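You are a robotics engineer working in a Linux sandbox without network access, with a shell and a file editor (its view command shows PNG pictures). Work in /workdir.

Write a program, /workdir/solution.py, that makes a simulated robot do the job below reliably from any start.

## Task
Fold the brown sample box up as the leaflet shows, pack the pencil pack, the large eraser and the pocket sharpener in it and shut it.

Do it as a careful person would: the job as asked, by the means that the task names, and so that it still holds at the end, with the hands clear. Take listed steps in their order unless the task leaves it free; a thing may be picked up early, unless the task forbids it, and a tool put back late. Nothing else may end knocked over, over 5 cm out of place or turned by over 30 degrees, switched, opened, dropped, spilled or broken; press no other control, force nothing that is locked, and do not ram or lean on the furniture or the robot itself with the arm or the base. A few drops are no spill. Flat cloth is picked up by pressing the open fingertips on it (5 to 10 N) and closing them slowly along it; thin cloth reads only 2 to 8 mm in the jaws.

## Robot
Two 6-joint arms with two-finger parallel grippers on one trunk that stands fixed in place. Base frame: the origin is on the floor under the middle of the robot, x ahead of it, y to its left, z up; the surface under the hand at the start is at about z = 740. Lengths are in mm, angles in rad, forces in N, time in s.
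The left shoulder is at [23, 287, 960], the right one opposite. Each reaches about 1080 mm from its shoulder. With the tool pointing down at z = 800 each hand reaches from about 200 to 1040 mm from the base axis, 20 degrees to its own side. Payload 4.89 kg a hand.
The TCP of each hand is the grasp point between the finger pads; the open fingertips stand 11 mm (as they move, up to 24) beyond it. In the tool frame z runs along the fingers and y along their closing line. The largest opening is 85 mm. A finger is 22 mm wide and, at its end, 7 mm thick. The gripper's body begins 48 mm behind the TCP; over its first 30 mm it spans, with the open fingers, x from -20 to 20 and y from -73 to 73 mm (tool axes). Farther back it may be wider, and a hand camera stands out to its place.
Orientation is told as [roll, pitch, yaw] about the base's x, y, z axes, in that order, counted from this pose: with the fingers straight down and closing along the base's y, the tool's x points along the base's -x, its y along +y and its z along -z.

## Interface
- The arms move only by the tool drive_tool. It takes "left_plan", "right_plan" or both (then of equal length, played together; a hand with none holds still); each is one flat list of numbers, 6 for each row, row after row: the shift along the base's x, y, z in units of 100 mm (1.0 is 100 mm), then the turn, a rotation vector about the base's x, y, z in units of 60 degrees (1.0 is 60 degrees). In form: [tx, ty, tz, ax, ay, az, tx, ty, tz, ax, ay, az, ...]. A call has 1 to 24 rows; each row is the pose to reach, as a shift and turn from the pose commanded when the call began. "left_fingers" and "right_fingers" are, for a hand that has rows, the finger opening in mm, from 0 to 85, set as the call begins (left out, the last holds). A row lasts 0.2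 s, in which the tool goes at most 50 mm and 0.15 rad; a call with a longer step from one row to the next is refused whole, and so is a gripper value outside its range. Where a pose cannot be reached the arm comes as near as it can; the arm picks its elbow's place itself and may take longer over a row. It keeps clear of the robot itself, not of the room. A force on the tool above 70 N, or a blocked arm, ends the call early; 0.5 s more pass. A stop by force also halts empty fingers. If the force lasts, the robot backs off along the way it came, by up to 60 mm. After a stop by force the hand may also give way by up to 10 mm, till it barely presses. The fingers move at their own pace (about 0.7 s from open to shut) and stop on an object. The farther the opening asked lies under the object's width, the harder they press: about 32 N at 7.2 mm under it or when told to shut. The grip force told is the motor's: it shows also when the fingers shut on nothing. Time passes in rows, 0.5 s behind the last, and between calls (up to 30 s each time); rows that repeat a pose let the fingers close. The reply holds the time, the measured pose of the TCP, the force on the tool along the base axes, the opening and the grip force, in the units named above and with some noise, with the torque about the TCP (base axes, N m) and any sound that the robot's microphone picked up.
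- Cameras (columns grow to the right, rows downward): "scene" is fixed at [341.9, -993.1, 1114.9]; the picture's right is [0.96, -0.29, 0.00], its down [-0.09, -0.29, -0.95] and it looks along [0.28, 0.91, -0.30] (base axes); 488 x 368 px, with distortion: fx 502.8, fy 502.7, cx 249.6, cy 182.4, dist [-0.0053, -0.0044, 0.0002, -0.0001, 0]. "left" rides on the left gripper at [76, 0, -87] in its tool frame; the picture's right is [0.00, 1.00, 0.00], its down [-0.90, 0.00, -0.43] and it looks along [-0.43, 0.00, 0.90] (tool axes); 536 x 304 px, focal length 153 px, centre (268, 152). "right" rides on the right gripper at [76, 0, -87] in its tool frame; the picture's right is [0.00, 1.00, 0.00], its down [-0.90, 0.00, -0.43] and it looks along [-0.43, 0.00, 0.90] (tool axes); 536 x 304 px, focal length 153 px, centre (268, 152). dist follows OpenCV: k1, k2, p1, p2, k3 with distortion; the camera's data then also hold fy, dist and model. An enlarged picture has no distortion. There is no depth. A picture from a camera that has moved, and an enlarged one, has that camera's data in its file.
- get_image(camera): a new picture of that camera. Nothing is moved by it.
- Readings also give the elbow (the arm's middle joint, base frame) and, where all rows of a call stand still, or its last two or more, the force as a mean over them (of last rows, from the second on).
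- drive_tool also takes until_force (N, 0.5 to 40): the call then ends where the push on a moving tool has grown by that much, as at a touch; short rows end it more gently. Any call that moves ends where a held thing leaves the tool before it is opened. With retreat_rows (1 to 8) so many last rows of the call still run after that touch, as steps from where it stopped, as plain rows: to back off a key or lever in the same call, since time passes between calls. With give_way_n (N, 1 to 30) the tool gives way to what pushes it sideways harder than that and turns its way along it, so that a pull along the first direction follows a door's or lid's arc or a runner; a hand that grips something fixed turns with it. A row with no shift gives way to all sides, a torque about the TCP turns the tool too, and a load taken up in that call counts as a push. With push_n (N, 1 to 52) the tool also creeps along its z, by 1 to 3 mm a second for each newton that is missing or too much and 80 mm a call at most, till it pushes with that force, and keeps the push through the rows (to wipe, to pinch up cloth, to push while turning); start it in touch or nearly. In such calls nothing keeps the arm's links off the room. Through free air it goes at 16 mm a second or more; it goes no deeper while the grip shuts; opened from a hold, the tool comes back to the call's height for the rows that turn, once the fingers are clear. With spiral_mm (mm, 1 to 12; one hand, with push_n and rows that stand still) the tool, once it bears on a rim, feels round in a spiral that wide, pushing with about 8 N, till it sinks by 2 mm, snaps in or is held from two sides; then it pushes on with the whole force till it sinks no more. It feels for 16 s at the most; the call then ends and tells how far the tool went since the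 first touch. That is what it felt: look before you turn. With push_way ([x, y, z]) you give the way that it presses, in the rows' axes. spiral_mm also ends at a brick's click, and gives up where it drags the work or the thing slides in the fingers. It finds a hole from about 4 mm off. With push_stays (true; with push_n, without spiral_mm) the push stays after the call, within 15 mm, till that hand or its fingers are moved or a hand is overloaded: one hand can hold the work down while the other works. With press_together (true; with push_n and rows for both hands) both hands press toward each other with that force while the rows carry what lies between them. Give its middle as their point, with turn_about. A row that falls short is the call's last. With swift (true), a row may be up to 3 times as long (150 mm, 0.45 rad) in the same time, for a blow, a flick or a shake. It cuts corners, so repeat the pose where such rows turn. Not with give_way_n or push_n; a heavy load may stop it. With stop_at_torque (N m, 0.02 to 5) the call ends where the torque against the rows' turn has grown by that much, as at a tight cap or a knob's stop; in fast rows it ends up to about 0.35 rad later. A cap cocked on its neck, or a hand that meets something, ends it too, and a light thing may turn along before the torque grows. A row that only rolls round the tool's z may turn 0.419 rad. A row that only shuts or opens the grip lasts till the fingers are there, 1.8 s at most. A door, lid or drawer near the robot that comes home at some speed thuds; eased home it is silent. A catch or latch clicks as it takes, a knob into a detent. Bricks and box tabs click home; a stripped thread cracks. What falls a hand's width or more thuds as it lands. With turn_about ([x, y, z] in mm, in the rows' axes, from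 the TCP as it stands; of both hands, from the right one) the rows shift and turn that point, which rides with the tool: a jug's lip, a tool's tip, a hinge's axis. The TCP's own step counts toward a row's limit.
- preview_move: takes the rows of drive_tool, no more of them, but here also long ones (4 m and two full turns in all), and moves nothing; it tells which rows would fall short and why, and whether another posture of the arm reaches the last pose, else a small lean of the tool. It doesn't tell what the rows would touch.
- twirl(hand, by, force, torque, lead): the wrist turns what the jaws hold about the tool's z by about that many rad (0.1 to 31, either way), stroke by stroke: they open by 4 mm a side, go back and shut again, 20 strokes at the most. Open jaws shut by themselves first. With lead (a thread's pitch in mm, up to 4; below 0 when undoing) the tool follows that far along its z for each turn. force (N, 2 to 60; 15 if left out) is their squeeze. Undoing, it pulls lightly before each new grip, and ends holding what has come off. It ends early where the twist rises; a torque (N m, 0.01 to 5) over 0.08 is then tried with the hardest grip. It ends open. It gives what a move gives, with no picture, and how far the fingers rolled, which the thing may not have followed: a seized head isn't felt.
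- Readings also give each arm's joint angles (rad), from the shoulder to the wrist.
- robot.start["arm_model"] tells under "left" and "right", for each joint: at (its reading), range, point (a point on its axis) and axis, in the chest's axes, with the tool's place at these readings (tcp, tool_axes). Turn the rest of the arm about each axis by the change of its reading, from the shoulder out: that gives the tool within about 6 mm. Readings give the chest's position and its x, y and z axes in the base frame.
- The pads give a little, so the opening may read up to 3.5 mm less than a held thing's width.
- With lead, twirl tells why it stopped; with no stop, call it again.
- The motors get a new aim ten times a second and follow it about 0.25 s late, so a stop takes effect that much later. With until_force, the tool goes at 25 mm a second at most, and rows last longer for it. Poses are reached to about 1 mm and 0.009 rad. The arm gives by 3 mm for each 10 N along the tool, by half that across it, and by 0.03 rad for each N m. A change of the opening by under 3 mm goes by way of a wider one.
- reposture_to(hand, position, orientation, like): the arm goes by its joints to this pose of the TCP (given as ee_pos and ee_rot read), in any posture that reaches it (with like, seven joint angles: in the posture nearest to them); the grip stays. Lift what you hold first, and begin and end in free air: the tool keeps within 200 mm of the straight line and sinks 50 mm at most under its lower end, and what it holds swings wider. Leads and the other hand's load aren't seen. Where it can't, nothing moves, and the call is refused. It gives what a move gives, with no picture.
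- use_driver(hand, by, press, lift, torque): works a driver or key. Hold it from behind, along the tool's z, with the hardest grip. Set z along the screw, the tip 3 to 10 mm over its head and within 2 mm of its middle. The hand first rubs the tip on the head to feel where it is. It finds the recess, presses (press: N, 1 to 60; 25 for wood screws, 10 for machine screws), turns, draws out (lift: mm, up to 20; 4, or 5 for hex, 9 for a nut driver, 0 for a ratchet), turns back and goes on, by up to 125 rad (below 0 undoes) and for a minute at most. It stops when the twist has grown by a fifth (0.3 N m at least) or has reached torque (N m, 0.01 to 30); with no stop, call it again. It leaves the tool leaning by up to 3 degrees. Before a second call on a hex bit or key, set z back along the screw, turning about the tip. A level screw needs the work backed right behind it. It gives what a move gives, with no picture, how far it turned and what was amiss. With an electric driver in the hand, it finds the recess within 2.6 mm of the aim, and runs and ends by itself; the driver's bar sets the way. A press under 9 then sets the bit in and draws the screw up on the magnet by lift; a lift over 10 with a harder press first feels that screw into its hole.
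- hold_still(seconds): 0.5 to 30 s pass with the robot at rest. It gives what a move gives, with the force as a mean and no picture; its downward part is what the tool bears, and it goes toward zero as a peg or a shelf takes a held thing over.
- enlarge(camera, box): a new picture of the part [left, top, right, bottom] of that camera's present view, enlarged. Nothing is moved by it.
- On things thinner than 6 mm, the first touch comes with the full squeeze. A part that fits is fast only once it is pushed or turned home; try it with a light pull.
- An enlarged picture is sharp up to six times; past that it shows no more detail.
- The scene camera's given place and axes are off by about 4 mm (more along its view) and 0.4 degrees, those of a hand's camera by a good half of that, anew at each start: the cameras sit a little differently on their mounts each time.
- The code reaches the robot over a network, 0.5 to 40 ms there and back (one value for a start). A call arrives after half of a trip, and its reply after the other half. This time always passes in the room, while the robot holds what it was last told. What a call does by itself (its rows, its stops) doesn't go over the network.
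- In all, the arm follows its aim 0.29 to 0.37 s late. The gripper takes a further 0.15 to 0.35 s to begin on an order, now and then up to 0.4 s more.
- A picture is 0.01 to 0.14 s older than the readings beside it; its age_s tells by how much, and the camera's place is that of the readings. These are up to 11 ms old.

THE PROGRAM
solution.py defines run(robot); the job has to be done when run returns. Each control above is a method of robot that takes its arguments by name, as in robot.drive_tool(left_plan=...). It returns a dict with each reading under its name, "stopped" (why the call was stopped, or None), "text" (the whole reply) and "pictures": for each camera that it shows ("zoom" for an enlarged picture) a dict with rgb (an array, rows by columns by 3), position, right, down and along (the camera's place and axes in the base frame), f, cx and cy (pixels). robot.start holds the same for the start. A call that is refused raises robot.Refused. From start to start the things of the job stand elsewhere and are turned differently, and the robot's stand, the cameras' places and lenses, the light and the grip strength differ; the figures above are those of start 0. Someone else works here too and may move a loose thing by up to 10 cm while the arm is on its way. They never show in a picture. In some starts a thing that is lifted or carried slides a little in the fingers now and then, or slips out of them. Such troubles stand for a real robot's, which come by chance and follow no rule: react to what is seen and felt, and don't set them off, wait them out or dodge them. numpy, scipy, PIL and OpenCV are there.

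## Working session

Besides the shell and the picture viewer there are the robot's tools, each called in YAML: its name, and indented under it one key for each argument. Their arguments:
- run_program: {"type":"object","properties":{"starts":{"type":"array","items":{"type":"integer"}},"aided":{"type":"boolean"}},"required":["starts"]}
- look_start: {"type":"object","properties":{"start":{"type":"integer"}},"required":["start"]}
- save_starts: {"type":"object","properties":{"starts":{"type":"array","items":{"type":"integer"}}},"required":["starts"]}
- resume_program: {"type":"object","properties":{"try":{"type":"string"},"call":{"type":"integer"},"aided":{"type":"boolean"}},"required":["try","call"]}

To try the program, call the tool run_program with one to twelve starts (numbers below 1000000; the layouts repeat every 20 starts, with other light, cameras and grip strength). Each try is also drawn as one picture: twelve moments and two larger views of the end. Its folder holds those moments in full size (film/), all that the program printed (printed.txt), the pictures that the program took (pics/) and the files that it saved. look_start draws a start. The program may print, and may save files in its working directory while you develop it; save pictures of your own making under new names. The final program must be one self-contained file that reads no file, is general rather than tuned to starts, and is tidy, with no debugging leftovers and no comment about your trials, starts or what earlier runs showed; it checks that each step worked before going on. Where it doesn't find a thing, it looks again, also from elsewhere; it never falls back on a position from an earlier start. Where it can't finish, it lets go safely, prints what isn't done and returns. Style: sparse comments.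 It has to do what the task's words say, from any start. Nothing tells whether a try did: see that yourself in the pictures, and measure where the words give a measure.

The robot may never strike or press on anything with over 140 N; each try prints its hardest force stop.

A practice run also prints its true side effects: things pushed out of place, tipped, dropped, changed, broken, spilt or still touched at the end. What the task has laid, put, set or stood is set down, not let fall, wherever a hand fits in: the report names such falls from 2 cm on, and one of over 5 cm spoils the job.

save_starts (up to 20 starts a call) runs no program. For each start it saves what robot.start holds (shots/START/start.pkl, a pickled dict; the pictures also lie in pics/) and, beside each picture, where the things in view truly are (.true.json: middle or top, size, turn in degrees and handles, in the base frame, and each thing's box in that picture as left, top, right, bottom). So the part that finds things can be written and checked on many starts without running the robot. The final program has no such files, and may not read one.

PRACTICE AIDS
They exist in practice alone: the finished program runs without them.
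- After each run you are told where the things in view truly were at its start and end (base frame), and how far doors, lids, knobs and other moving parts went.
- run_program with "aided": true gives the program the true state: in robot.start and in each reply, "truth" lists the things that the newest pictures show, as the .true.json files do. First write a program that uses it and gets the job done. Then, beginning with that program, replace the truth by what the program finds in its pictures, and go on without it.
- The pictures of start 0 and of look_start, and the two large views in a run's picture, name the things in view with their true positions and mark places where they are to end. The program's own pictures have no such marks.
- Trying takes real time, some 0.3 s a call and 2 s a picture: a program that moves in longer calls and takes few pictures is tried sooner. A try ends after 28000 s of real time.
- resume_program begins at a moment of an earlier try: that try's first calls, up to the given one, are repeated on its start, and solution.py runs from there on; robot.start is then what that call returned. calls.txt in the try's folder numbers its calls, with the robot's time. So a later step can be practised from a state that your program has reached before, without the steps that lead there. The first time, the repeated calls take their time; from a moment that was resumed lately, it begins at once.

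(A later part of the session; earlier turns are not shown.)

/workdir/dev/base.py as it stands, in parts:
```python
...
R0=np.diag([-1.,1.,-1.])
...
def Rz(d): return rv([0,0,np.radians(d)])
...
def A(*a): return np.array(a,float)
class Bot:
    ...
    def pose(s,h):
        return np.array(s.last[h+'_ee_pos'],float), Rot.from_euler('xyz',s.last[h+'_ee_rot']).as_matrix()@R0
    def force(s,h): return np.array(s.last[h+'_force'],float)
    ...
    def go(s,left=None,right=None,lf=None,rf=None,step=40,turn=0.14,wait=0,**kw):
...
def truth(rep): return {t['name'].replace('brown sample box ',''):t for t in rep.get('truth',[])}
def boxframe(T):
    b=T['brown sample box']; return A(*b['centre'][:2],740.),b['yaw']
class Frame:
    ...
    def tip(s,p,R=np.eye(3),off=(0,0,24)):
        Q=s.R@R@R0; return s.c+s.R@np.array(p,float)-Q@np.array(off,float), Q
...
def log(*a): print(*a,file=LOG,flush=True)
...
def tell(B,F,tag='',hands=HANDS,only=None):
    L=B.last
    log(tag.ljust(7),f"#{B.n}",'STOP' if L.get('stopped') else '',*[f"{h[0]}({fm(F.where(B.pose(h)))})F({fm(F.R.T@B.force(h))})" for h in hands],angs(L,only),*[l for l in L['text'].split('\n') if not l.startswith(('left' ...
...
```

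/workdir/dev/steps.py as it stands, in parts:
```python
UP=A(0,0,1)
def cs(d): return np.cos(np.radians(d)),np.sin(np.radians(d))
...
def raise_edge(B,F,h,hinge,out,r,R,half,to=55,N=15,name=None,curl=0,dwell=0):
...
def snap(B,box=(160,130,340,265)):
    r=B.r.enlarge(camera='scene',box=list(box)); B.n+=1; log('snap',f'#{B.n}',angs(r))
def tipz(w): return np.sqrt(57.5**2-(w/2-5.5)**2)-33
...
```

resume_program:
  try: "runs/012_start5"
  call: 44
  aided: true

```text
start 5: the program ran to its end; ended at 133 s after 20 calls; force stops 0; side effects: sample box is still touched; sample box front is still touched; picture: runs/017_start5/film.png
truly, at the start (base frame, mm): brown sample box middle [582.0, -106.0, 741.0], turned -2.0 degrees; pencil pack middle [663.0, -465.0, 748.0], turned 130.0 degrees; brown sample box inside top [582.0, -104.0, 743.0], turned -2.0 degrees; large eraser middle [676.0, 293.0, 748.0], turned -175.0 degrees; pocket sharpener middle [885.0, 298.0, 749.0], turned 27.0 degrees; brown sample box lid flap middle [592.0, 196.0, 741.0], turned to 0.0 degrees (shut 90.0, open 0.0); brown sample box lid middle [588.0, 100.0, 741.0], turned to 0.0 degrees (shut 90.0, open 0.0); brown sample box right lid wing middle [716.0, 99.0, 741.0], turned to 0.0 degrees (shut 90.0, open 0.0); brown sample box back wall middle [585.0, 0.0, 741.0], turned to -0.0 degrees (shut 90.0, open 0.0); brown sample box left lid wing middle [461.0, 108.0, 741.0], turned to 0.0 degrees (shut 90.0, open 0.0); brown sample box inner wall middle [576.0, -266.0, 741.0], turned to -0.0 degrees (shut 90.0, open 0.0); brown sample box right back ear middle [723.0, -5.0, 741.0], turned to 0.0 degrees (shut 90.0, open 0.0); brown sample box right front ear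 middle [716.0, -218.0, 741.0], turned to -0.0 degrees (shut 90.0, open 0.0); brown sample box wall top middle [577.0, -239.0, 741.0], turned to -0.0 degrees (shut 90.0, open 0.0); brown sample box front wall middle [578.0, -211.0, 741.0], turned to -0.0 degrees (shut 90.0, open 0.0); brown sample box right side middle [720.0, -110.0, 741.0], turned to 0.0 degrees (shut 90.0, open 0.0)
truly, at the end (base frame, mm): brown sample box middle [586.0, -103.0, 741.0], turned -1.0 degrees; pencil pack middle [663.0, -465.0, 748.0], turned 130.0 degrees; brown sample box inside top [586.0, -101.0, 743.0], turned -1.0 degrees; large eraser middle [676.0, 293.0, 748.0], turned -175.0 degrees; pocket sharpener middle [885.0, 298.0, 749.0], turned 27.0 degrees; brown sample box wall top middle [584.0, -189.0, 793.0], turned to 17.9 degrees (shut 90.0, open 0.0); brown sample box inner wall middle [584.0, -182.0, 819.0], turned to 4.5 degrees (shut 90.0, open 0.0); brown sample box front wall middle [584.0, -187.0, 766.0], turned to 83.3 degrees (shut 90.0, open 0.0); brown sample box back wall middle [588.0, 3.0, 741.0], turned to 0.1 degrees (shut 90.0, open 0.0); brown sample box left front ear middle [492.0, -178.0, 772.0], turned to 91.5 degrees (shut 90.0, open 0.0); brown sample box left back ear middle [494.0, -25.0, 771.0], turned to 95.9 degrees (shut 90.0, open 0.0); brown sample box right back ear middle [688.0, -29.0, 775.0], turned to 94.8 degrees (shut 90.0, open 0.0); brown sample box right front ear middle [682.0, -184.0, 776.0], turned to 88.3 degrees (shut 90.0, open 0.0); brown sample box left side middle [466.0, -100.0, 765.0], turned to 76.0 degrees (shut 90.0, open 0.0); brown sample box right side middle [711.0, -106.0, 763.0], turned to 63.2 degrees (shut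 90.0, open 0.0); brown sample box lid middle [591.0, 104.0, 742.0], turned to -0.1 degrees (shut 90.0, open 0.0)
truly, parts that move: brown sample box lid flap turns from 90 (shut) to 0 (open) degrees: 0 at the start, 0 to 0 on the way, 0 at the end; brown sample box lid turns from 90 (shut) to 0 (open) degrees: 0 at the start, -0.1 to 0 on the way, -0.1 at the end; brown sample box right lid wing turns from 90 (shut) to 0 (open) degrees: 0 at the start, 0 to 0 on the way, 0 at the end; brown sample box back wall turns from 90 (shut) to 0 (open) degrees: -0 at the start, -0 to 0.1 on the way, 0.1 at the end; brown sample box left lid wing turns from 90 (shut) to 0 (open) degrees: 0 at the start, 0 to 0 on the way, -0 at the end; brown sample box inner wall turns from 90 (shut) to 0 (open) degrees: -0 at the start, -0 to 16.3 on the way, 4.5 at the end; brown sample box right back ear turns from 90 (shut) to 0 (open) degrees: 0 at the start, 0 to 94.8 on the way, 94.8 at the end; brown sample box right front ear turns from 90 (shut) to 0 (open) degrees: -0 at the start, -0 to 88.3 on the way, 88.3 at the end
```

```bash
cd /workdir && dev/L
```

```text
table   #1  r(-0.2,-191.8,0.3)F(0.5,0.2,-0.4) B585,-106,741/-2/0 fw=0 lbe=96 lfe=92 ls=76 rbe=95 rfe=88 rs=63
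edge    #6  r(-0.0,-185.4,0.2)F(0.5,-12.9,-0.3) B585,-105,741/-2/0 fw=0 lbe=96 lfe=92 ls=76 rbe=95 rfe=88 rs=63
arc     #7  r(-0.2,-165.6,41.1)F(2.2,-7.5,4.6) B585,-104,741/-2/0 fw=0 iw=16 lbe=96 lfe=92 ls=76 rbe=95 rfe=88 rs=63 wt=36
rel     #8  r(0.4,-199.2,31.5)F(0.2,-0.5,-0.3) B585,-104,741/-2/0 fw=1 iw=3 lbe=96 lfe=92 ls=76 rbe=95 rfe=88 rs=63 wt=15
low     #9  r(-0.3,-194.0,6.1)F(-0.6,-0.3,-0.4) B585,-104,741/-2/0 fw=1 iw=3 lbe=96 lfe=92 ls=76 rbe=95 rfe=88 rs=63 wt=15
-175    #10  r(0.2,-184.0,7.2)F(-1.8,-7.6,2.9) B585,-104,741/-2/0 fw=-0 iw=4 lbe=96 lfe=92 ls=76 rbe=95 rfe=88 rs=63 wt=17
-165    #11  r(1.2,-178.8,13.5)F(0.8,-22.0,10.1) B586,-102,741/-1/0 fw=-0 iw=8 lbe=96 lfe=92 ls=76 rbe=95 rfe=88 rs=63 wt=22
-152    #12  r(-0.1,-159.3,15.1)F(-2.5,-4.2,1.2) B586,-102,741/-1/0 fw=8 iw=10 lbe=96 lfe=92 ls=76 rbe=95 rfe=88 rs=63 wt=29
-140    #13  r(-0.3,-146.7,20.2)F(-0.0,-2.7,-0.6) B586,-102,741/-1/0 fw=12 iw=13 lbe=96 lfe=92 ls=76 rbe=95 rfe=88 rs=63 wt=36
-127    #14  r(0.2,-134.9,24.9)F(-0.1,-10.9,2.8) B586,-103,741/-1/0 fw=25 iw=13 lbe=96 lfe=92 ls=76 rbe=95 rfe=88 rs=63 wt=38
-115    #15  r(0.6,-125.5,32.0)F(-0.1,-14.6,10.2) B586,-103,741/-1/0 fw=39 iw=8 lbe=96 lfe=92 ls=76 rbe=95 rfe=88 rs=63 wt=35
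-100    #16  r(-0.2,-107.8,32.5)F(1.1,-4.7,2.2) B586,-102,741/-1/0 fw=62 iw=6 lbe=96 lfe=92 ls=76 rbe=95 rfe=88 rs=63 wt=21
-90     #17  r(-0.2,-97.1,34.4)F(0.7,-3.8,0.3) B586,-103,741/-1/0 fw=76 iw=4 lbe=96 lfe=92 ls=76 rbe=95 rfe=88 rs=63 wt=18
-84     #18  r(-0.2,-91.1,35.2)F(2.1,-2.8,0.1) B586,-103,741/-1/0 fw=83 iw=4 lbe=96 lfe=92 ls=76 rbe=95 rfe=88 rs=63 wt=18
snap #19 B586,-103,741/-1/0 fw=83 iw=4 lbe=96 lfe=92 ls=76 rbe=95 rfe=88 rs=63 wt=18
```

```bash
cd /workdir && sed -n 50,56p runs/017_start5/calls.txt | cut -c1-150; cat > dev/e10.py <<'EOF'
def chain(a,b,c,d):
    p=A(-81.6,1.4); t=0
    for ang,L in ((a,48),(b,7),(c,d)):
        t+=ang; p=p+L*A(-cs(t)[0],cs(t)[1])
    return p+1.4*A(-cs(t)[1],-cs(t)[0])
def run(robot):
    B=Bot(robot); T=truth(robot.start); c,yaw=boxframe(T); F=Frame(c,yaw); h='right'
    R=np.eye(3); w=36
    fin=lambda y,z,w=w: F.tip((0,y,z),R,(0,w/2+7.5,tipz(w)))
    B.go(right=fin(-190,30),rf=w,wait=3); B.go(right=[fin(-186,2),fin(-180,2)],step=10); tell(B,F,'low',[h],['fw'])
    for a,b,c in ((10,26,9),(24,32,11),(37,33,12)):
        y,z=chain(a,b,c,44.5); B.go(right=fin(y,z-14),step=8); tell(B,F,f'{a},{b},{c}',[h],['fw'])
    for a,b,c,dy in ((55,33,12,0),(72,33,12,0),(88,33,12,0),(90,45,20,0),(90,60,30,3.5),(90,70,42,7),(90,80,55,7)):
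        y,z=chain(a,b,c,30); B.go(right=fin(y+dy,z),step=8); tell(B,F,f'{a},{b},{c}',[h],['fw'])
    snap(B)
    y+=7
    for z in (22,):
        B.go(right=fin(y-2,z),step=6); tell(B,F,'down',[h],['fw'])
    for w2 in (26,18,12,4):
        B.go(right=F.tip((0,-83.3+max(w2,9.7)/2,20)),rf=w2,wait=3); tell(B,F,f"w{B.last['right_grip_width']}",[h],['fw'])
    B.go(right=F.tip((0,-78,20)),rf=30,wait=3); tell(B,F,'open',[h],['fw'])
    B.go(right=F.tip((0,-78,100))); B.go(right=F.tip((0,-200,120))); snap(B)
EOF
cat dev/base.py dev/steps.py dev/e10.py > solution.py
```

```text
50 114.8 s drive_tool
51 119.2 s drive_tool
52 120.6 s drive_tool
53 122.2 s drive_tool
54 123.4 s drive_tool
55 124.4 s drive_tool
56 125.6 s drive_tool
```

resume_program:
  try: "runs/017_start5"
  call: 52
  aided: true

```text
start 5: the program ran to its end; ended at 147 s after 22 calls; force stops 0; side effects: sample box is still touched; picture: runs/018_start5/film.png
truly, at the start (base frame, mm): brown sample box middle [582.0, -106.0, 741.0], turned -2.0 degrees; pencil pack middle [663.0, -465.0, 748.0], turned 130.0 degrees; brown sample box inside top [582.0, -104.0, 743.0], turned -2.0 degrees; large eraser middle [676.0, 293.0, 748.0], turned -175.0 degrees; pocket sharpener middle [885.0, 298.0, 749.0], turned 27.0 degrees; brown sample box lid flap middle [592.0, 196.0, 741.0], turned to 0.0 degrees (shut 90.0, open 0.0); brown sample box lid middle [588.0, 100.0, 741.0], turned to 0.0 degrees (shut 90.0, open 0.0); brown sample box right lid wing middle [716.0, 99.0, 741.0], turned to 0.0 degrees (shut 90.0, open 0.0); brown sample box back wall middle [585.0, 0.0, 741.0], turned to -0.0 degrees (shut 90.0, open 0.0); brown sample box left lid wing middle [461.0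, 108.0, 741.0], turned to 0.0 degrees (shut 90.0, open 0.0); brown sample box inner wall middle [576.0, -266.0, 741.0], turned to -0.0 degrees (shut 90.0, open 0.0); brown sample box right back ear middle [723.0, -5.0, 741.0], turned to 0.0 degrees (shut 90.0, open 0.0); brown sample box right front ear middle [716.0, -218.0, 741.0], turned to -0.0 degrees (shut 90.0, open 0.0); brown sample box wall top middle [577.0, -239.0, 741.0], turned to -0.0 degrees (shut 90.0, open 0.0); brown sample box front wall middle [578.0, -211.0, 741.0], turned to -0.0 degrees (shut 90.0, open 0.0); brown sample box right side middle [720.0, -110.0, 741.0], turned to 0.0 degrees (shut 90.0, open 0.0)
truly, at the end (base frame, mm): brown sample box middle [585.0, -105.0, 741.0], turned -2.0 degrees; pencil pack middle [663.0, -465.0, 748.0], turned 130.0 degrees; brown sample box inside top [585.0, -103.0, 743.0], turned -2.0 degrees; large eraser middle [676.0, 293.0, 748.0], turned -175.0 degrees; pocket sharpener middle [885.0, 298.0, 749.0], turned 27.0 degrees; brown sample box back wall middle [588.0, 1.0, 741.0], turned to 0.1 degrees (shut 90.0, open 0.0); brown sample box left back ear middle [494.0, -27.0, 771.0], turned to 95.9 degrees (shut 90.0, open 0.0); brown sample box right back ear middle [688.0, -32.0, 775.0], turned to 94.8 degrees (shut 90.0, open 0.0); brown sample box left side middle [465.0, -101.0, 765.0], turned to 75.9 degrees (shut 90.0, open 0.0); brown sample box right side middle [710.0, -108.0, 763.0], turned to 63.2 degrees (shut 90.0, open 0.0); brown sample box inner wall middle [581.0, -263.0, 752.0], turned to 3.7 degrees (shut 90.0, open 0.0); brown sample box left front ear middle [492.0, -179.0, 772.0], turned to 91.5 degrees (shut 90.0, open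 0.0); brown sample box front wall middle [582.0, -210.0, 742.0], turned to 0.3 degrees (shut 90.0, open 0.0); brown sample box wall top middle [581.0, -238.0, 743.0], turned to 15.7 degrees (shut 90.0, open 0.0); brown sample box lid middle [591.0, 102.0, 742.0], turned to -0.1 degrees (shut 90.0, open 0.0); brown sample box right front ear middle [682.0, -186.0, 776.0], turned to 88.3 degrees (shut 90.0, open 0.0)
truly, parts that move: brown sample box lid flap turns from 90 (shut) to 0 (open) degrees: 0 at the start, 0 to 0 on the way, 0 at the end; brown sample box lid turns from 90 (shut) to 0 (open) degrees: 0 at the start, -0.1 to 0 on the way, -0.1 at the end; brown sample box right lid wing turns from 90 (shut) to 0 (open) degrees: 0 at the start, 0 to 0 on the way, 0 at the end; brown sample box back wall turns from 90 (shut) to 0 (open) degrees: -0 at the start, -0 to 0.1 on the way, 0.1 at the end; brown sample box left lid wing turns from 90 (shut) to 0 (open) degrees: 0 at the start, 0 to 0 on the way, -0 at the end; brown sample box inner wall turns from 90 (shut) to 0 (open) degrees: -0 at the start, -0 to 16.3 on the way, 3.7 at the end; brown sample box right back ear turns from 90 (shut) to 0 (open) degrees: 0 at the start, 0 to 94.8 on the way, 94.8 at the end; brown sample box right front ear turns from 90 (shut) to 0 (open) degrees: -0 at the start, -0 to 88.3 on the way, 88.3 at the end
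```

```bash
cd /workdir && dev/L
```

```text
low     #2  r(0.0,-207.0,1.3)F(-1.2,-4.2,0.4) B585,-104,741/-2/0 fw=-0 iw=2 lbe=96 lfe=92 ls=76 rbe=95 rfe=88 rs=63 wt=12
10,26,9 #3  r(-0.5,-191.4,28.5)F(0.2,-0.9,-0.3) B585,-104,741/-2/0 fw=0 iw=4 lbe=96 lfe=92 ls=76 rbe=95 rfe=88 rs=63 wt=16
24,32,11 #4  r(-0.4,-174.3,52.0)F(0.5,0.1,0.3) B585,-104,741/-2/0 fw=0 iw=4 lbe=96 lfe=92 ls=76 rbe=95 rfe=88 rs=63 wt=16
37,33,12 #5  r(-0.0,-154.9,66.4)F(0.5,-0.1,0.6) B585,-104,741/-2/0 fw=0 iw=4 lbe=96 lfe=92 ls=76 rbe=95 rfe=88 rs=63 wt=16
55,33,12 #6  r(-0.2,-129.5,76.9)F(0.2,1.3,0.0) B585,-104,741/-2/0 fw=0 iw=4 lbe=96 lfe=92 ls=76 rbe=95 rfe=88 rs=63 wt=16
72,33,12 #7  r(-0.6,-108.4,79.9)F(0.1,0.0,0.7) B585,-104,741/-2/0 fw=0 iw=4 lbe=96 lfe=92 ls=76 rbe=95 rfe=88 rs=63 wt=16
88,33,12 #8  r(-0.2,-86.8,76.8)F(-0.1,0.8,-0.2) B585,-104,741/-2/0 fw=0 iw=4 lbe=96 lfe=92 ls=76 rbe=95 rfe=88 rs=63 wt=16
90,45,20 #9  r(-0.2,-75.4,67.9)F(0.2,0.2,-0.5) B585,-104,741/-2/0 fw=0 iw=4 lbe=96 lfe=92 ls=76 rbe=95 rfe=88 rs=63 wt=16
90,60,30 #10  r(0.9,-67.9,54.1)F(0.1,-0.1,-0.1) B585,-104,741/-2/0 fw=0 iw=4 lbe=96 lfe=92 ls=76 rbe=95 rfe=88 rs=63 wt=16
90,70,42 #11  r(0.2,-65.7,41.0)F(0.4,1.6,0.6) B585,-104,741/-2/0 fw=0 iw=4 lbe=96 lfe=92 ls=76 rbe=95 rfe=88 rs=63 wt=16
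90,80,55 #12  r(0.4,-70.9,30.3)F(0.5,0.0,0.0) B585,-104,741/-2/0 fw=0 iw=4 lbe=96 lfe=92 ls=76 rbe=95 rfe=88 rs=63 wt=16
snap #13 B585,-104,741/-2/0 iw=4 lbe=96 lfe=92 ls=76 rbe=95 rfe=88 rs=63 wt=16
down    #14  r(-0.4,-72.8,21.5)F(-0.8,-0.0,-1.2) B585,-104,741/-2/0 fw=0 iw=4 lbe=96 lfe=92 ls=76 rbe=95 rfe=88 rs=63 wt=16
w26.0   #15  r(0.1,-70.7,20.0)F(0.8,-0.2,0.3) B585,-104,741/-2/0 fw=0 iw=4 lbe=96 lfe=92 ls=76 rbe=95 rfe=88 rs=63 wt=16
w17.8   #16  r(-0.1,-74.7,19.7)F(-0.1,0.3,0.4) B585,-104,741/-2/0 fw=0 iw=4 lbe=96 lfe=92 ls=76 rbe=95 rfe=88 rs=63 wt=16
w12.0   #17  r(0.5,-77.4,20.5)F(0.0,-0.5,0.2) B585,-105,741/-2/0 fw=0 iw=4 lbe=96 lfe=92 ls=76 rbe=95 rfe=88 rs=63 wt=16
w3.5    #18  r(-0.2,-78.5,20.7)F(-0.3,0.2,-0.4) B585,-105,741/-2/0 fw=0 iw=4 lbe=96 lfe=92 ls=76 rbe=95 rfe=88 rs=63 wt=16
open    #19  r(-0.5,-78.2,19.9)F(-0.8,-0.0,0.3) B585,-105,741/-2/0 fw=0 iw=4 lbe=96 lfe=92 ls=76 rbe=95 rfe=88 rs=63 wt=16
snap #22 B585,-105,741/-2/0 iw=4 lbe=96 lfe=92 ls=76 rbe=95 rfe=88 rs=63 wt=16
```

```bash
cd /workdir && cat > dev/e11.py <<'EOF'
def run(robot):
    B=Bot(robot); h='right'; x0=None
    for yaw,w in ((0,0),(90,0),(90,36)):
        Q=Rz(yaw)@R0; out=[]; last=None
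        B.go(right=(A(330,-330,850),Q),rf=w)
        for d in (2,5,9,14,20,27,35,45,58,75):
            z=740-d+tipz(w); xs=(340 if last is None else last-16)
            B.go(right=[(A(xs,-330,B.cmd[h][0][2]),Q),(A(xs,-330,z),Q)])
            B.go(right=(A(xs+(160 if last is None else 24),-330,z),Q),step=(7 if last is None else 1.5),until_force=3)
            p=B.pose(h)[0]; last=p[0]
            out.append(f"{740-p[2]+tipz(w):.1f}:{p[0]:.1f}({B.force(h)[0]:.0f})")
        log(yaw,w,*out)
        B.go(right=(A(last-20,-330,z),Q)); B.go(right=(A(last-20,-330,850),Q))
EOF
cat dev/base.py dev/steps.py dev/e11.py > solution.py
```

```text
(no output)
```

run_program:
  starts: [5]
  aided: true

```text
start 5: the program ran to its end; ended at 134 s after 69 calls; force stops 0; side effects: none; picture: runs/019_start5/film.png
truly, at the start (base frame, mm): brown sample box middle [582.0, -106.0, 741.0], turned -2.0 degrees; pencil pack middle [663.0, -465.0, 748.0], turned 130.0 degrees; brown sample box inside top [582.0, -104.0, 743.0], turned -2.0 degrees; large eraser middle [676.0, 293.0, 748.0], turned -175.0 degrees; pocket sharpener middle [885.0, 298.0, 749.0], turned 27.0 degrees; brown sample box lid flap middle [592.0, 196.0, 741.0], turned to 0.0 degrees (shut 90.0, open 0.0); brown sample box lid middle [588.0, 100.0, 741.0], turned to 0.0 degrees (shut 90.0, open 0.0); brown sample box right lid wing middle [716.0, 99.0, 741.0], turned to 0.0 degrees (shut 90.0, open 0.0); brown sample box back wall middle [585.0, 0.0, 741.0], turned to -0.0 degrees (shut 90.0, open 0.0); brown sample box left lid wing middle [461.0, 108.0, 741.0], turned to 0.0 degrees (shut 90.0, open 0.0); brown sample box inner wall middle [576.0, -266.0, 741.0], turned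 to -0.0 degrees (shut 90.0, open 0.0); brown sample box right back ear middle [723.0, -5.0, 741.0], turned to 0.0 degrees (shut 90.0, open 0.0); brown sample box right front ear middle [716.0, -218.0, 741.0], turned to -0.0 degrees (shut 90.0, open 0.0); brown sample box wall top middle [577.0, -239.0, 741.0], turned to -0.0 degrees (shut 90.0, open 0.0); brown sample box front wall middle [578.0, -211.0, 741.0], turned to -0.0 degrees (shut 90.0, open 0.0); brown sample box right side middle [720.0, -110.0, 741.0], turned to 0.0 degrees (shut 90.0, open 0.0)
truly, at the end (base frame, mm): brown sample box middle [582.0, -106.0, 741.0], turned -2.0 degrees; pencil pack middle [663.0, -465.0, 748.0], turned 130.0 degrees; brown sample box inside top [582.0, -104.0, 743.0], turned -2.0 degrees; large eraser middle [676.0, 293.0, 748.0], turned -175.0 degrees; pocket sharpener middle [885.0, 298.0, 749.0], turned 27.0 degrees; brown sample box left front ear middle [440.0, -209.0, 741.0], turned to -0.0 degrees (shut 90.0, open 0.0); brown sample box inner wall middle [576.0, -266.0, 741.0], turned to -0.0 degrees (shut 90.0, open 0.0); brown sample box wall top middle [577.0, -239.0, 741.0], turned to -0.0 degrees (shut 90.0, open 0.0); brown sample box left side middle [444.0, -101.0, 741.0], turned to 0.0 degrees (shut 90.0, open 0.0); brown sample box front wall middle [578.0, -211.0, 741.0], turned to -0.0 degrees (shut 90.0, open 0.0); brown sample box lid flap middle [592.0, 196.0, 741.0], turned to 0.0 degrees (shut 90.0, open 0.0); brown sample box lid middle [588.0, 100.0, 741.0], turned to 0.0 degrees (shut 90.0, open 0.0); brown sample box right lid wing middle [716.0, 99.0, 741.0], turned to 0.0 degrees (shut 90.0, open 0.0); brown sample box back wall middle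 [585.0, 0.0, 741.0], turned to -0.0 degrees (shut 90.0, open 0.0); brown sample box left lid wing middle [461.0, 108.0, 741.0], turned to 0.0 degrees (shut 90.0, open 0.0); brown sample box right back ear middle [723.0, -5.0, 741.0], turned to 0.0 degrees (shut 90.0, open 0.0)
truly, parts that move: brown sample box lid flap turns from 90 (shut) to 0 (open) degrees: 0 at the start, 0 to 0 on the way, 0 at the end; brown sample box lid turns from 90 (shut) to 0 (open) degrees: 0 at the start, 0 to 0 on the way, 0 at the end; brown sample box right lid wing turns from 90 (shut) to 0 (open) degrees: 0 at the start, 0 to 0 on the way, 0 at the end; brown sample box back wall turns from 90 (shut) to 0 (open) degrees: -0 at the start, -0 to -0 on the way, -0 at the end; brown sample box left lid wing turns from 90 (shut) to 0 (open) degrees: 0 at the start, 0 to 0 on the way, 0 at the end; brown sample box inner wall turns from 90 (shut) to 0 (open) degrees: -0 at the start, -0 to -0 on the way, -0 at the end; brown sample box right back ear turns from 90 (shut) to 0 (open) degrees: 0 at the start, 0 to 0 on the way, 0 at the end; brown sample box right front ear turns from 90 (shut) to 0 (open) degrees: -0 at the start, -0 to -0 on the way, -0 at the end
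```

```bash
cd /workdir && dev/L 400
```

```text
0 0 2.3:434.2(-1) 4.6:433.9(-0) 8.5:434.0(-1) 13.7:433.9(-0) 19.5:434.1(0) 27.2:433.9(-0) 34.8:434.0(0) 44.5:431.2(-1) 57.6:429.1(0) 75.0:428.1(-0)
90 0 2.6:438.9(-1) 5.1:438.9(-1) 10.1:433.0(-0) 14.4:432.3(1) 20.9:432.3(-0) 26.9:432.4(-0) 35.3:431.5(0) 45.0:418.0(0) 58.1:406.2(-0) 75.5:392.1(-1)
90 36 3.0:420.3(-2) 5.1:421.0(-2) 8.8:414.8(-2) 14.5:413.7(-3) 20.3:413.6(-2) 27.4:413.6(-1) 34.8:412.8(-1) 44.5:400.6(-1) 58.5:392.1(-1) 74.5:386.1(-0)
```

```bash
cd /workdir
cat > dev/e10.py <<'EOF'
def chain(a,b,c,d):
    p=A(-81.6,1.4); t=0
    for ang,L in ((a,48),(b,7),(c,d)):
        t+=ang; p=p+L*A(-cs(t)[0],cs(t)[1])
    return p+1.4*A(-cs(t)[1],-cs(t)[0])
def run(robot):
    B=Bot(robot); T=truth(robot.start); c,yaw=boxframe(T); F=Frame(c,yaw); h='right'
    R=Rz(90)
    at=raise_edge(B,F,h,(0,-129.6),A(0,-1,0),51.4,R,11,to=55,N=15,name='fw',curl=0.5,dwell=5)
    B.go(right=[at(58,42),at(58,3)],step=20); tell(B,F,'rel',[h],['fw'])
    fin=lambda y,z: F.tip((0,y-11,z),R)
    for a,b,c in ((0,20,5),(0,32,11),(10,37,14),(24,39,15),(36,39,15)):
        y,z=chain(a,b,c,44.5); B.go(right=fin(y+1,max(3,z-14)),step=8); tell(B,F,f'{a},{b},{c}',[h],['fw'])
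    for a,b,c,dy in ((55,36,12,0),(72,36,12,0),(90,36,12,0),(91,48,22,0),(91,60,35,11),(91,70,45,22)):
        y,z=chain(a,b,c,30); B.go(right=fin(y+dy,z),step=8); tell(B,F,f'{a},{b},{c}',[h],['fw'])
    snap(B); B.last=B.r.hold_still(seconds=4)
    B.go(right=[fin(-60,75),fin(-110,100)],step=15); tell(B,F,'rel',[h],['fw'])
    R=np.eye(3); w=36
    fin=lambda y,z,w=w: F.tip((0,y,z),R,(0,w/2+6.5,tipz(w)))
    B.go(right=fin(-110,100),rf=w,wait=2); tell(B,F,'open',[h],['fw'])
    B.go(right=fin(-110,76))
    for a,b,c,dy in ((60,42,28,0),(75,42,28,0),(90,42,28,0),(91,60,35,3),(91,70,45,6.5),(91,80,55,6.5)):
        y,z=chain(a,b,c,30); B.go(right=fin(y+dy,z),step=8); tell(B,F,f'{a},{b},{c}',[h],['fw'])
    snap(B)
    y+=6.5
    for z in (22,):
        B.go(right=fin(y-2,z),step=6); tell(B,F,'down',[h],['fw'])
    for w2 in (26,18,12,4):
        B.go(right=F.tip((0,-83.3+max(w2,9.7)/2,20)),rf=w2,wait=3); tell(B,F,f"w{B.last['right_grip_width']}",[h],['fw'])
    B.go(right=F.tip((0,-78,20)),rf=30,wait=3); tell(B,F,'open',[h],['fw'])
    B.go(right=F.tip((0,-78,100))); B.go(right=F.tip((0,-200,120))); snap(B)
EOF
cat dev/base.py dev/steps.py dev/e10.py > solution.py
```

```text
(no output)
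```

resume_program:
  try: "runs/012_start5"
  call: 44
  aided: true

```text
start 5: the program ran to its end; ended at 169 s after 41 calls; force stops 0; side effects: sample box is still touched; picture: runs/020_start5/film.png
truly, at the start (base frame, mm): brown sample box middle [582.0, -106.0, 741.0], turned -2.0 degrees; pencil pack middle [663.0, -465.0, 748.0], turned 130.0 degrees; brown sample box inside top [582.0, -104.0, 743.0], turned -2.0 degrees; large eraser middle [676.0, 293.0, 748.0], turned -175.0 degrees; pocket sharpener middle [885.0, 298.0, 749.0], turned 27.0 degrees; brown sample box lid flap middle [592.0, 196.0, 741.0], turned to 0.0 degrees (shut 90.0, open 0.0); brown sample box lid middle [588.0, 100.0, 741.0], turned to 0.0 degrees (shut 90.0, open 0.0); brown sample box right lid wing middle [716.0, 99.0, 741.0], turned to 0.0 degrees (shut 90.0, open 0.0); brown sample box back wall middle [585.0, 0.0, 741.0], turned to -0.0 degrees (shut 90.0, open 0.0); brown sample box left lid wing middle [461.0, 108.0, 741.0], turned to 0.0 degrees (shut 90.0, open 0.0); brown sample box inner wall middle [576.0, -266.0, 741.0], turned to -0.0 degrees (shut 90.0, open 0.0); brown sample box right back ear middle [723.0, -5.0, 741.0], turned to 0.0 degrees (shut 90.0, open 0.0); brown sample box right front ear middle [716.0, -218.0, 741.0], turned to -0.0 degrees (shut 90.0, open 0.0); brown sample box wall top middle [577.0, -239.0, 741.0], turned to -0.0 degrees (shut 90.0, open 0.0); brown sample box front wall middle [578.0, -211.0, 741.0], turned to -0.0 degrees (shut 90.0, open 0.0); brown sample box right side middle [720.0, -110.0, 741.0], turned to 0.0 degrees (shut 90.0, open 0.0)
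truly, at the end (base frame, mm): brown sample box middle [586.0, -106.0, 741.0], turned -1.0 degrees; pencil pack middle [663.0, -465.0, 748.0], turned 130.0 degrees; brown sample box inside top [586.0, -105.0, 743.0], turned -1.0 degrees; large eraser middle [676.0, 293.0, 748.0], turned -175.0 degrees; pocket sharpener middle [885.0, 298.0, 749.0], turned 27.0 degrees; brown sample box back wall middle [588.0, -1.0, 741.0], turned to 0.2 degrees (shut 90.0, open 0.0); brown sample box left back ear middle [495.0, -29.0, 770.0], turned to 95.9 degrees (shut 90.0, open 0.0); brown sample box right back ear middle [680.0, -33.0, 770.0], turned to 94.7 degrees (shut 90.0, open 0.0); brown sample box left side middle [467.0, -103.0, 765.0], turned to 78.9 degrees (shut 90.0, open 0.0); brown sample box right side middle [704.0, -109.0, 765.0], turned to 79.1 degrees (shut 90.0, open 0.0); brown sample box wall top middle [583.0, -213.0, 785.0], turned to 50.4 degrees (shut 90.0, open 0.0); brown sample box inner wall middle [584.0, -192.0, 799.0], turned to 44.3 degrees (shut 90.0, open 0.0); brown sample box front wall middle [584.0, -201.0, 762.0], turned to 56.6 degrees (shut 90.0, open 0.0); brown sample box left front ear middle [494.0, -183.0, 771.0], turned to 88.8 degrees (shut 90.0, open 0.0); brown sample box lid middle [591.0, 100.0, 742.0], turned to -0.2 degrees (shut 90.0, open 0.0); brown sample box left lid wing middle [463.0, 106.0, 742.0], turned to -0.0 degrees (shut 90.0, open 0.0)
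truly, parts that move: brown sample box lid flap turns from 90 (shut) to 0 (open) degrees: 0 at the start, 0 to 0 on the way, 0 at the end; brown sample box lid turns from 90 (shut) to 0 (open) degrees: 0 at the start, -0.2 to 0 on the way, -0.2 at the end; brown sample box right lid wing turns from 90 (shut) to 0 (open) degrees: 0 at the start, 0 to 0 on the way, 0 at the end; brown sample box back wall turns from 90 (shut) to 0 (open) degrees: -0 at the start, -0 to 0.2 on the way, 0.2 at the end; brown sample box left lid wing turns from 90 (shut) to 0 (open) degrees: 0 at the start, 0 to 0 on the way, -0 at the end; brown sample box inner wall turns from 90 (shut) to 0 (open) degrees: -0 at the start, -0 to 80.4 on the way, 44.3 at the end; brown sample box right back ear turns from 90 (shut) to 0 (open) degrees: 0 at the start, 0 to 94.8 on the way, 94.7 at the end; brown sample box right front ear turns from 90 (shut) to 0 (open) degrees: -0 at the start, -0 to 139.8 on the way, 88.4 at the end
```

```bash
cd /workdir && dev/L
```

```text
table   #1  r(0.2,-196.6,-0.1)F(-0.3,0.4,0.9) B585,-106,741/-2/0 fw=0 lbe=96 lfe=92 ls=76 rbe=95 rfe=88 rs=63
edge    #7  r(0.1,-191.6,0.5)F(-0.0,-13.3,-0.4) B585,-104,741/-2/0 fw=0 lbe=96 lfe=92 ls=76 rbe=95 rfe=88 rs=63
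arc     #8  r(0.2,-168.0,44.0)F(-1.1,-10.6,7.7) B585,-104,741/-2/0 fw=-0 iw=18 lbe=96 lfe=92 ls=76 rbe=95 rfe=88 rs=63 wt=40
rel     #9  r(0.4,-199.8,3.9)F(0.1,0.2,-0.4) B585,-104,741/-2/0 fw=-0 iw=4 lbe=96 lfe=92 ls=76 rbe=95 rfe=88 rs=63 wt=16
0,20,5  #10  r(-0.1,-188.2,8.7)F(1.3,-2.3,0.2) B585,-104,741/-2/0 fw=0 iw=5 lbe=96 lfe=92 ls=76 rbe=95 rfe=88 rs=63 wt=16
0,32,11 #11  r(-0.4,-180.8,22.6)F(-1.5,-8.2,2.9) B585,-104,741/-2/0 fw=-0 iw=10 lbe=96 lfe=92 ls=76 rbe=95 rfe=88 rs=63 wt=28
10,37,14 #12  r(-0.0,-168.1,40.9)F(0.1,-5.6,1.2) B585,-104,741/-2/0 fw=8 iw=14 lbe=96 lfe=92 ls=76 rbe=95 rfe=88 rs=63 wt=36
24,39,15 #13  r(-0.4,-149.7,59.1)F(0.6,-3.1,-0.8) B585,-104,741/-2/0 fw=21 iw=16 lbe=96 lfe=92 ls=76 rbe=95 rfe=88 rs=63 wt=40
36,39,15 #14  r(-0.2,-133.5,69.2)F(-0.7,-3.5,0.5) B585,-104,741/-2/0 fw=32 iw=16 lbe=96 lfe=92 ls=76 rbe=95 rfe=88 rs=63 wt=44
55,36,12 #15  r(-0.5,-115.1,79.5)F(0.3,-2.9,0.4) B585,-104,741/-2/0 fw=49 iw=14 lbe=96 lfe=92 ls=76 rbe=95 rfe=88 rs=63 wt=41
72,36,12 #16  r(-0.6,-92.0,82.9)F(0.8,-2.6,2.9) B585,-104,741/-2/0 fw=65 iw=14 lbe=96 lfe=92 ls=76 rbe=95 rfe=88 rs=63 wt=42
90,36,12 #17  r(-0.7,-66.9,79.1)F(-0.2,-1.2,2.9) B585,-104,741/-2/0 fw=84 iw=13 lbe=96 lfe=92 ls=76 rbe=95 rfe=98 rs=64 wt=40
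91,48,22 #18  r(-0.5,-58.0,69.5)F(-0.2,-1.7,6.4) B585,-104,741/-2/0 fw=94 iw=14 lbe=96 lfe=106 ls=77 rbe=95 rfe=114 rs=68 wt=43
91,60,35 #19  r(-0.7,-48.9,59.2)F(-3.7,-13.2,19.3) B585,-104,741/-2/0 fw=99 iw=17 lbe=96 lfe=131 ls=74 rbe=95 rfe=137 rs=74 wt=51
91,70,45 #20  r(1.4,-42.9,58.6)F(-7.0,-29.8,40.2) B586,-103,741/-2/0 fw=99 iw=21 lbe=96 lfe=133 ls=75 rbe=95 rfe=136 rs=74 wt=50
snap #21 B586,-103,741/-2/0 fw=99 iw=21 lbe=96 lfe=133 ls=75 rbe=95 rfe=136 rs=74 wt=50
rel     #22  r(-0.7,-121.5,102.7)F(-0.1,0.3,0.6) B586,-103,741/-2/0 fw=56 iw=10 lbe=96 lfe=92 ls=75 rbe=95 rfe=88 rs=75 wt=27
open    #23  r(0.2,-134.5,99.8)F(0.3,0.7,0.5) B586,-103,741/-2/0 fw=56 iw=10 lbe=96 lfe=92 ls=75 rbe=95 rfe=88 rs=75 wt=27
60,42,28 #25  r(-0.4,-108.8,75.8)F(-0.7,-0.3,5.0) B586,-103,741/-2/0 fw=52 iw=21 lbe=96 lfe=92 ls=75 rbe=95 rfe=88 rs=75 wt=55
75,42,28 #26  r(-0.7,-91.9,73.2)F(0.3,-0.5,2.4) B586,-103,741/-2/0 fw=76 iw=16 lbe=96 lfe=92 ls=75 rbe=95 rfe=88 rs=75 wt=44
90,42,28 #27  r(-0.0,-73.1,66.8)F(1.7,-1.1,2.9) B586,-103,741/-2/0 fw=93 iw=15 lbe=96 lfe=104 ls=77 rbe=95 rfe=104 rs=77 wt=42
91,60,35 #28  r(0.0,-64.4,55.8)F(-5.4,2.8,11.3) B586,-103,741/-2/0 fw=93 iw=23 lbe=96 lfe=111 ls=81 rbe=95 rfe=111 rs=81 wt=54
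91,70,45 #29  r(-0.3,-61.8,44.5)F(-1.9,3.4,11.9) B586,-103,741/-2/0 fw=91 iw=25 lbe=96 lfe=111 ls=89 rbe=95 rfe=110 rs=89 wt=73
91,80,55 #30  r(0.4,-64.2,38.2)F(-6.5,12.6,21.2) B586,-104,741/-1/0 fw=88 iw=27 lbe=96 lfe=104 ls=92 rbe=95 rfe=102 rs=91 wt=82
snap #31 B586,-104,741/-1/0 fw=88 iw=27 lbe=96 lfe=104 ls=92 rbe=95 rfe=102 rs=91 wt=82
down    #32  r(0.6,-69.9,24.1)F(0.2,3.1,6.9) B586,-105,741/-1/0 fw=88 iw=66 lbe=96 lfe=90 ls=89 rbe=95 rfe=90 rs=89 wt=86
w26.5   #33  r(0.2,-69.6,22.4)F(-0.2,1.5,4.3) B586,-105,741/-1/0 fw=88 iw=60 lbe=96 lfe=90 ls=89 rbe=95 rfe=90 rs=89 wt=88
w19.3   #34  r(-0.3,-73.2,20.8)F(1.7,1.5,1.7) B586,-105,741/-1/0 fw=89 iw=70 lbe=96 lfe=90 ls=89 rbe=95 rfe=90 rs=89 wt=91
w18.1   #35  r(-0.5,-74.3,20.9)F(-0.9,8.0,3.4) B586,-106,741/-1/0 fw=89 iw=75 lbe=96 lfe=90 ls=89 rbe=95 rfe=90 rs=89 wt=88
w17.3   #36  r(-0.5,-75.1,21.2)F(-1.9,7.7,3.6) B586,-106,741/-1/0 fw=89 iw=80 lbe=96 lfe=90 ls=89 rbe=95 rfe=90 rs=89 wt=84
open    #37  r(0.0,-76.0,21.7)F(0.7,3.0,2.1) B586,-106,741/-1/0 fw=88 iw=73 lbe=96 lfe=89 ls=89 rbe=95 rfe=89 rs=89 wt=80
snap #40 B586,-106,741/-1/0 fw=57 iw=44 lbe=96 lfe=89 ls=79 rbe=95 rfe=88 rs=79 wt=50
```

```bash
cd /workdir && cat > dev/e12.py <<'EOF'
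def run(robot):
    B=Bot(robot); T=truth(robot.start); c,yaw=boxframe(T); F=Frame(c,yaw); h='right'
    for n in ('front wall','wall top','inner wall','left front ear','right side'):
        if n in T: log(n,T[n])
    robot.get_image(camera='left'); robot.get_image(camera='right')
    robot.enlarge(camera='left',box=[0,60,200,230]); robot.enlarge(camera='right',box=[190,60,350,230])
    for dz in (2,4,6,9):
        p,Q=B.pose(h); B.go(right=(B.cmd[h][0]+UP*2,B.cmd[h][1]),wait=2); tell(B,F,f"w{B.last['right_grip_width']}",[h],['fw'])
EOF
cat dev/base.py dev/steps.py dev/e12.py > solution.py
```

```text
(no output)
```

resume_program:
  try: "runs/020_start5"
  call: 80
  aided: true

```text
start 5: the program ran to its end; ended at 165 s after 8 calls; force stops 0; side effects: sample box is still touched; sample box front is still touched; sample box inner is still touched; picture: runs/021_start5/film.png
truly, at the start (base frame, mm): brown sample box middle [582.0, -106.0, 741.0], turned -2.0 degrees; pencil pack middle [663.0, -465.0, 748.0], turned 130.0 degrees; brown sample box inside top [582.0, -104.0, 743.0], turned -2.0 degrees; large eraser middle [676.0, 293.0, 748.0], turned -175.0 degrees; pocket sharpener middle [885.0, 298.0, 749.0], turned 27.0 degrees; brown sample box lid flap middle [592.0, 196.0, 741.0], turned to 0.0 degrees (shut 90.0, open 0.0); brown sample box lid middle [588.0, 100.0, 741.0], turned to 0.0 degrees (shut 90.0, open 0.0); brown sample box right lid wing middle [716.0, 99.0, 741.0], turned to 0.0 degrees (shut 90.0, open 0.0); brown sample box back wall middle [585.0, 0.0, 741.0], turned to -0.0 degrees (shut 90.0, open 0.0); brown sample box left lid wing middle [461.0, 108.0, 741.0], turned to 0.0 degrees (shut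 90.0, open 0.0); brown sample box inner wall middle [576.0, -266.0, 741.0], turned to -0.0 degrees (shut 90.0, open 0.0); brown sample box right back ear middle [723.0, -5.0, 741.0], turned to 0.0 degrees (shut 90.0, open 0.0); brown sample box right front ear middle [716.0, -218.0, 741.0], turned to -0.0 degrees (shut 90.0, open 0.0); brown sample box wall top middle [577.0, -239.0, 741.0], turned to -0.0 degrees (shut 90.0, open 0.0); brown sample box front wall middle [578.0, -211.0, 741.0], turned to -0.0 degrees (shut 90.0, open 0.0); brown sample box right side middle [720.0, -110.0, 741.0], turned to 0.0 degrees (shut 90.0, open 0.0)
truly, at the end (base frame, mm): brown sample box middle [586.0, -103.0, 741.0], turned -2.0 degrees; pencil pack middle [663.0, -465.0, 748.0], turned 130.0 degrees; brown sample box inside top [586.0, -102.0, 743.0], turned -2.0 degrees; large eraser middle [676.0, 293.0, 748.0], turned -175.0 degrees; pocket sharpener middle [885.0, 298.0, 749.0], turned 27.0 degrees; brown sample box wall top middle [584.0, -191.0, 791.0], turned to 61.3 degrees (shut 90.0, open 0.0); brown sample box inner wall middle [584.0, -167.0, 802.0], turned to 17.7 degrees (shut 90.0, open 0.0); brown sample box front wall middle [584.0, -190.0, 765.0], turned to 78.9 degrees (shut 90.0, open 0.0); brown sample box back wall middle [589.0, 2.0, 742.0], turned to 0.1 degrees (shut 90.0, open 0.0); brown sample box right front ear middle [673.0, -185.0, 770.0], turned to 88.6 degrees (shut 90.0, open 0.0); brown sample box left front ear middle [494.0, -179.0, 770.0], turned to 90.0 degrees (shut 90.0, open 0.0); brown sample box left back ear middle [496.0, -26.0, 770.0], turned to 95.9 degrees (shut 90.0, open 0.0); brown sample box right back ear middle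 [679.0, -30.0, 770.0], turned to 94.8 degrees (shut 90.0, open 0.0); brown sample box left side middle [468.0, -100.0, 765.0], turned to 80.0 degrees (shut 90.0, open 0.0); brown sample box right side middle [704.0, -107.0, 765.0], turned to 80.6 degrees (shut 90.0, open 0.0); brown sample box lid middle [591.0, 103.0, 742.0], turned to -0.1 degrees (shut 90.0, open 0.0)
truly, parts that move: brown sample box lid flap turns from 90 (shut) to 0 (open) degrees: 0 at the start, 0 to 0 on the way, 0 at the end; brown sample box lid turns from 90 (shut) to 0 (open) degrees: 0 at the start, -0.2 to 0 on the way, -0.1 at the end; brown sample box right lid wing turns from 90 (shut) to 0 (open) degrees: 0 at the start, 0 to 0 on the way, 0 at the end; brown sample box back wall turns from 90 (shut) to 0 (open) degrees: -0 at the start, -0 to 0.2 on the way, 0.1 at the end; brown sample box left lid wing turns from 90 (shut) to 0 (open) degrees: 0 at the start, 0 to 0 on the way, -0 at the end; brown sample box inner wall turns from 90 (shut) to 0 (open) degrees: -0 at the start, -0 to 23.8 on the way, 17.7 at the end; brown sample box right back ear turns from 90 (shut) to 0 (open) degrees: 0 at the start, 0 to 94.8 on the way, 94.8 at the end; brown sample box right front ear turns from 90 (shut) to 0 (open) degrees: -0 at the start, -0 to 138.8 on the way, 88.6 at the end
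```

```bash
cd /workdir && dev/L 300; python3 dev/vw.py last 'pics/*' 2 1.4 -4:
```

```text
front wall {'name': 'brown sample box front wall', 'centre': [584.0, -190.0, 765.0], 'moves': 'turns', 'axis': [-1.0, 0.03, 0.0], 'pivot': [584.0, -185.0, 741.0], 'now': 78.1, 'shut_open': [90.0, 0.0]}
wall top {'name': 'brown sample box wall top', 'centre': [584.0, -192.0, 791.0], 'moves': 'turns', 'axis': [-1.0, 0.03, 0.0], 'pivot': [584.0, -195.0, 788.0], 'now': 65.5, 'shut_open': [90.0, 0.0]}
inner wall {'name': 'brown sample box inner wall', 'centre': [584.0, -167.0, 798.0], 'handles': [[585.0, -151.0, 802.0]], 'moves': 'turns', 'axis': [-1.0, 0.03, 0.0], 'pivot': [584.0, -189.0, 792.0], 'now': 22.5, 'shut_open': [90.0, 0.0]}
left front ear {'name': 'brown sample box left front ear', 'centre': [496.0, -179.0, 769.0], 'handles': [[519.0, -180.0, 763.0]], 'moves': 'turns', 'axis': [-0.14, 0.0, 0.99], 'pivot': [467.0, -179.0, 766.0], 'now': 89.8, 'shut_open': [90.0, 0.0]}
right side {'name': 'brown sample box right side', 'centre': [703.0, -107.0, 765.0], 'moves': 'turns', 'axis': [-0.03, -1.0, 0.0], 'pivot': [700.0, -106.0, 741.0], 'now': 82.5, 'shut_open': [90.0, 0.0]}
w44.3   #1  r(0.7,-77.8,26.8)F(-0.4,0.3,5.5) B586,-103,741/-2/0 fw=78 iw=21 lbe=96 lfe=90 ls=82 rbe=95 rfe=88 rs=82 wt=66
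w43.6   #2  r(0.6,-78.4,28.4)F(-3.1,1.2,5.7) B586,-103,741/-2/0 fw=78 iw=19 lbe=96 lfe=90 ls=82 rbe=95 rfe=88 rs=82 wt=66
w41.5   #3 STOP r(0.8,-78.1,32.1)F(-0.3,0.9,4.6) B586,-103,741/-2/0 fw=79 iw=18 lbe=96 lfe=90 ls=81 rbe=95 rfe=89 rs=81 wt=63
w40.4   #4  r(0.7,-78.2,34.1)F(-0.3,0.4,3.6) B586,-103,741/-2/0 fw=79 iw=18 lbe=96 lfe=90 ls=80 rbe=95 rfe=89 rs=81 wt=61
/workdir/runs/021_start5 4
```

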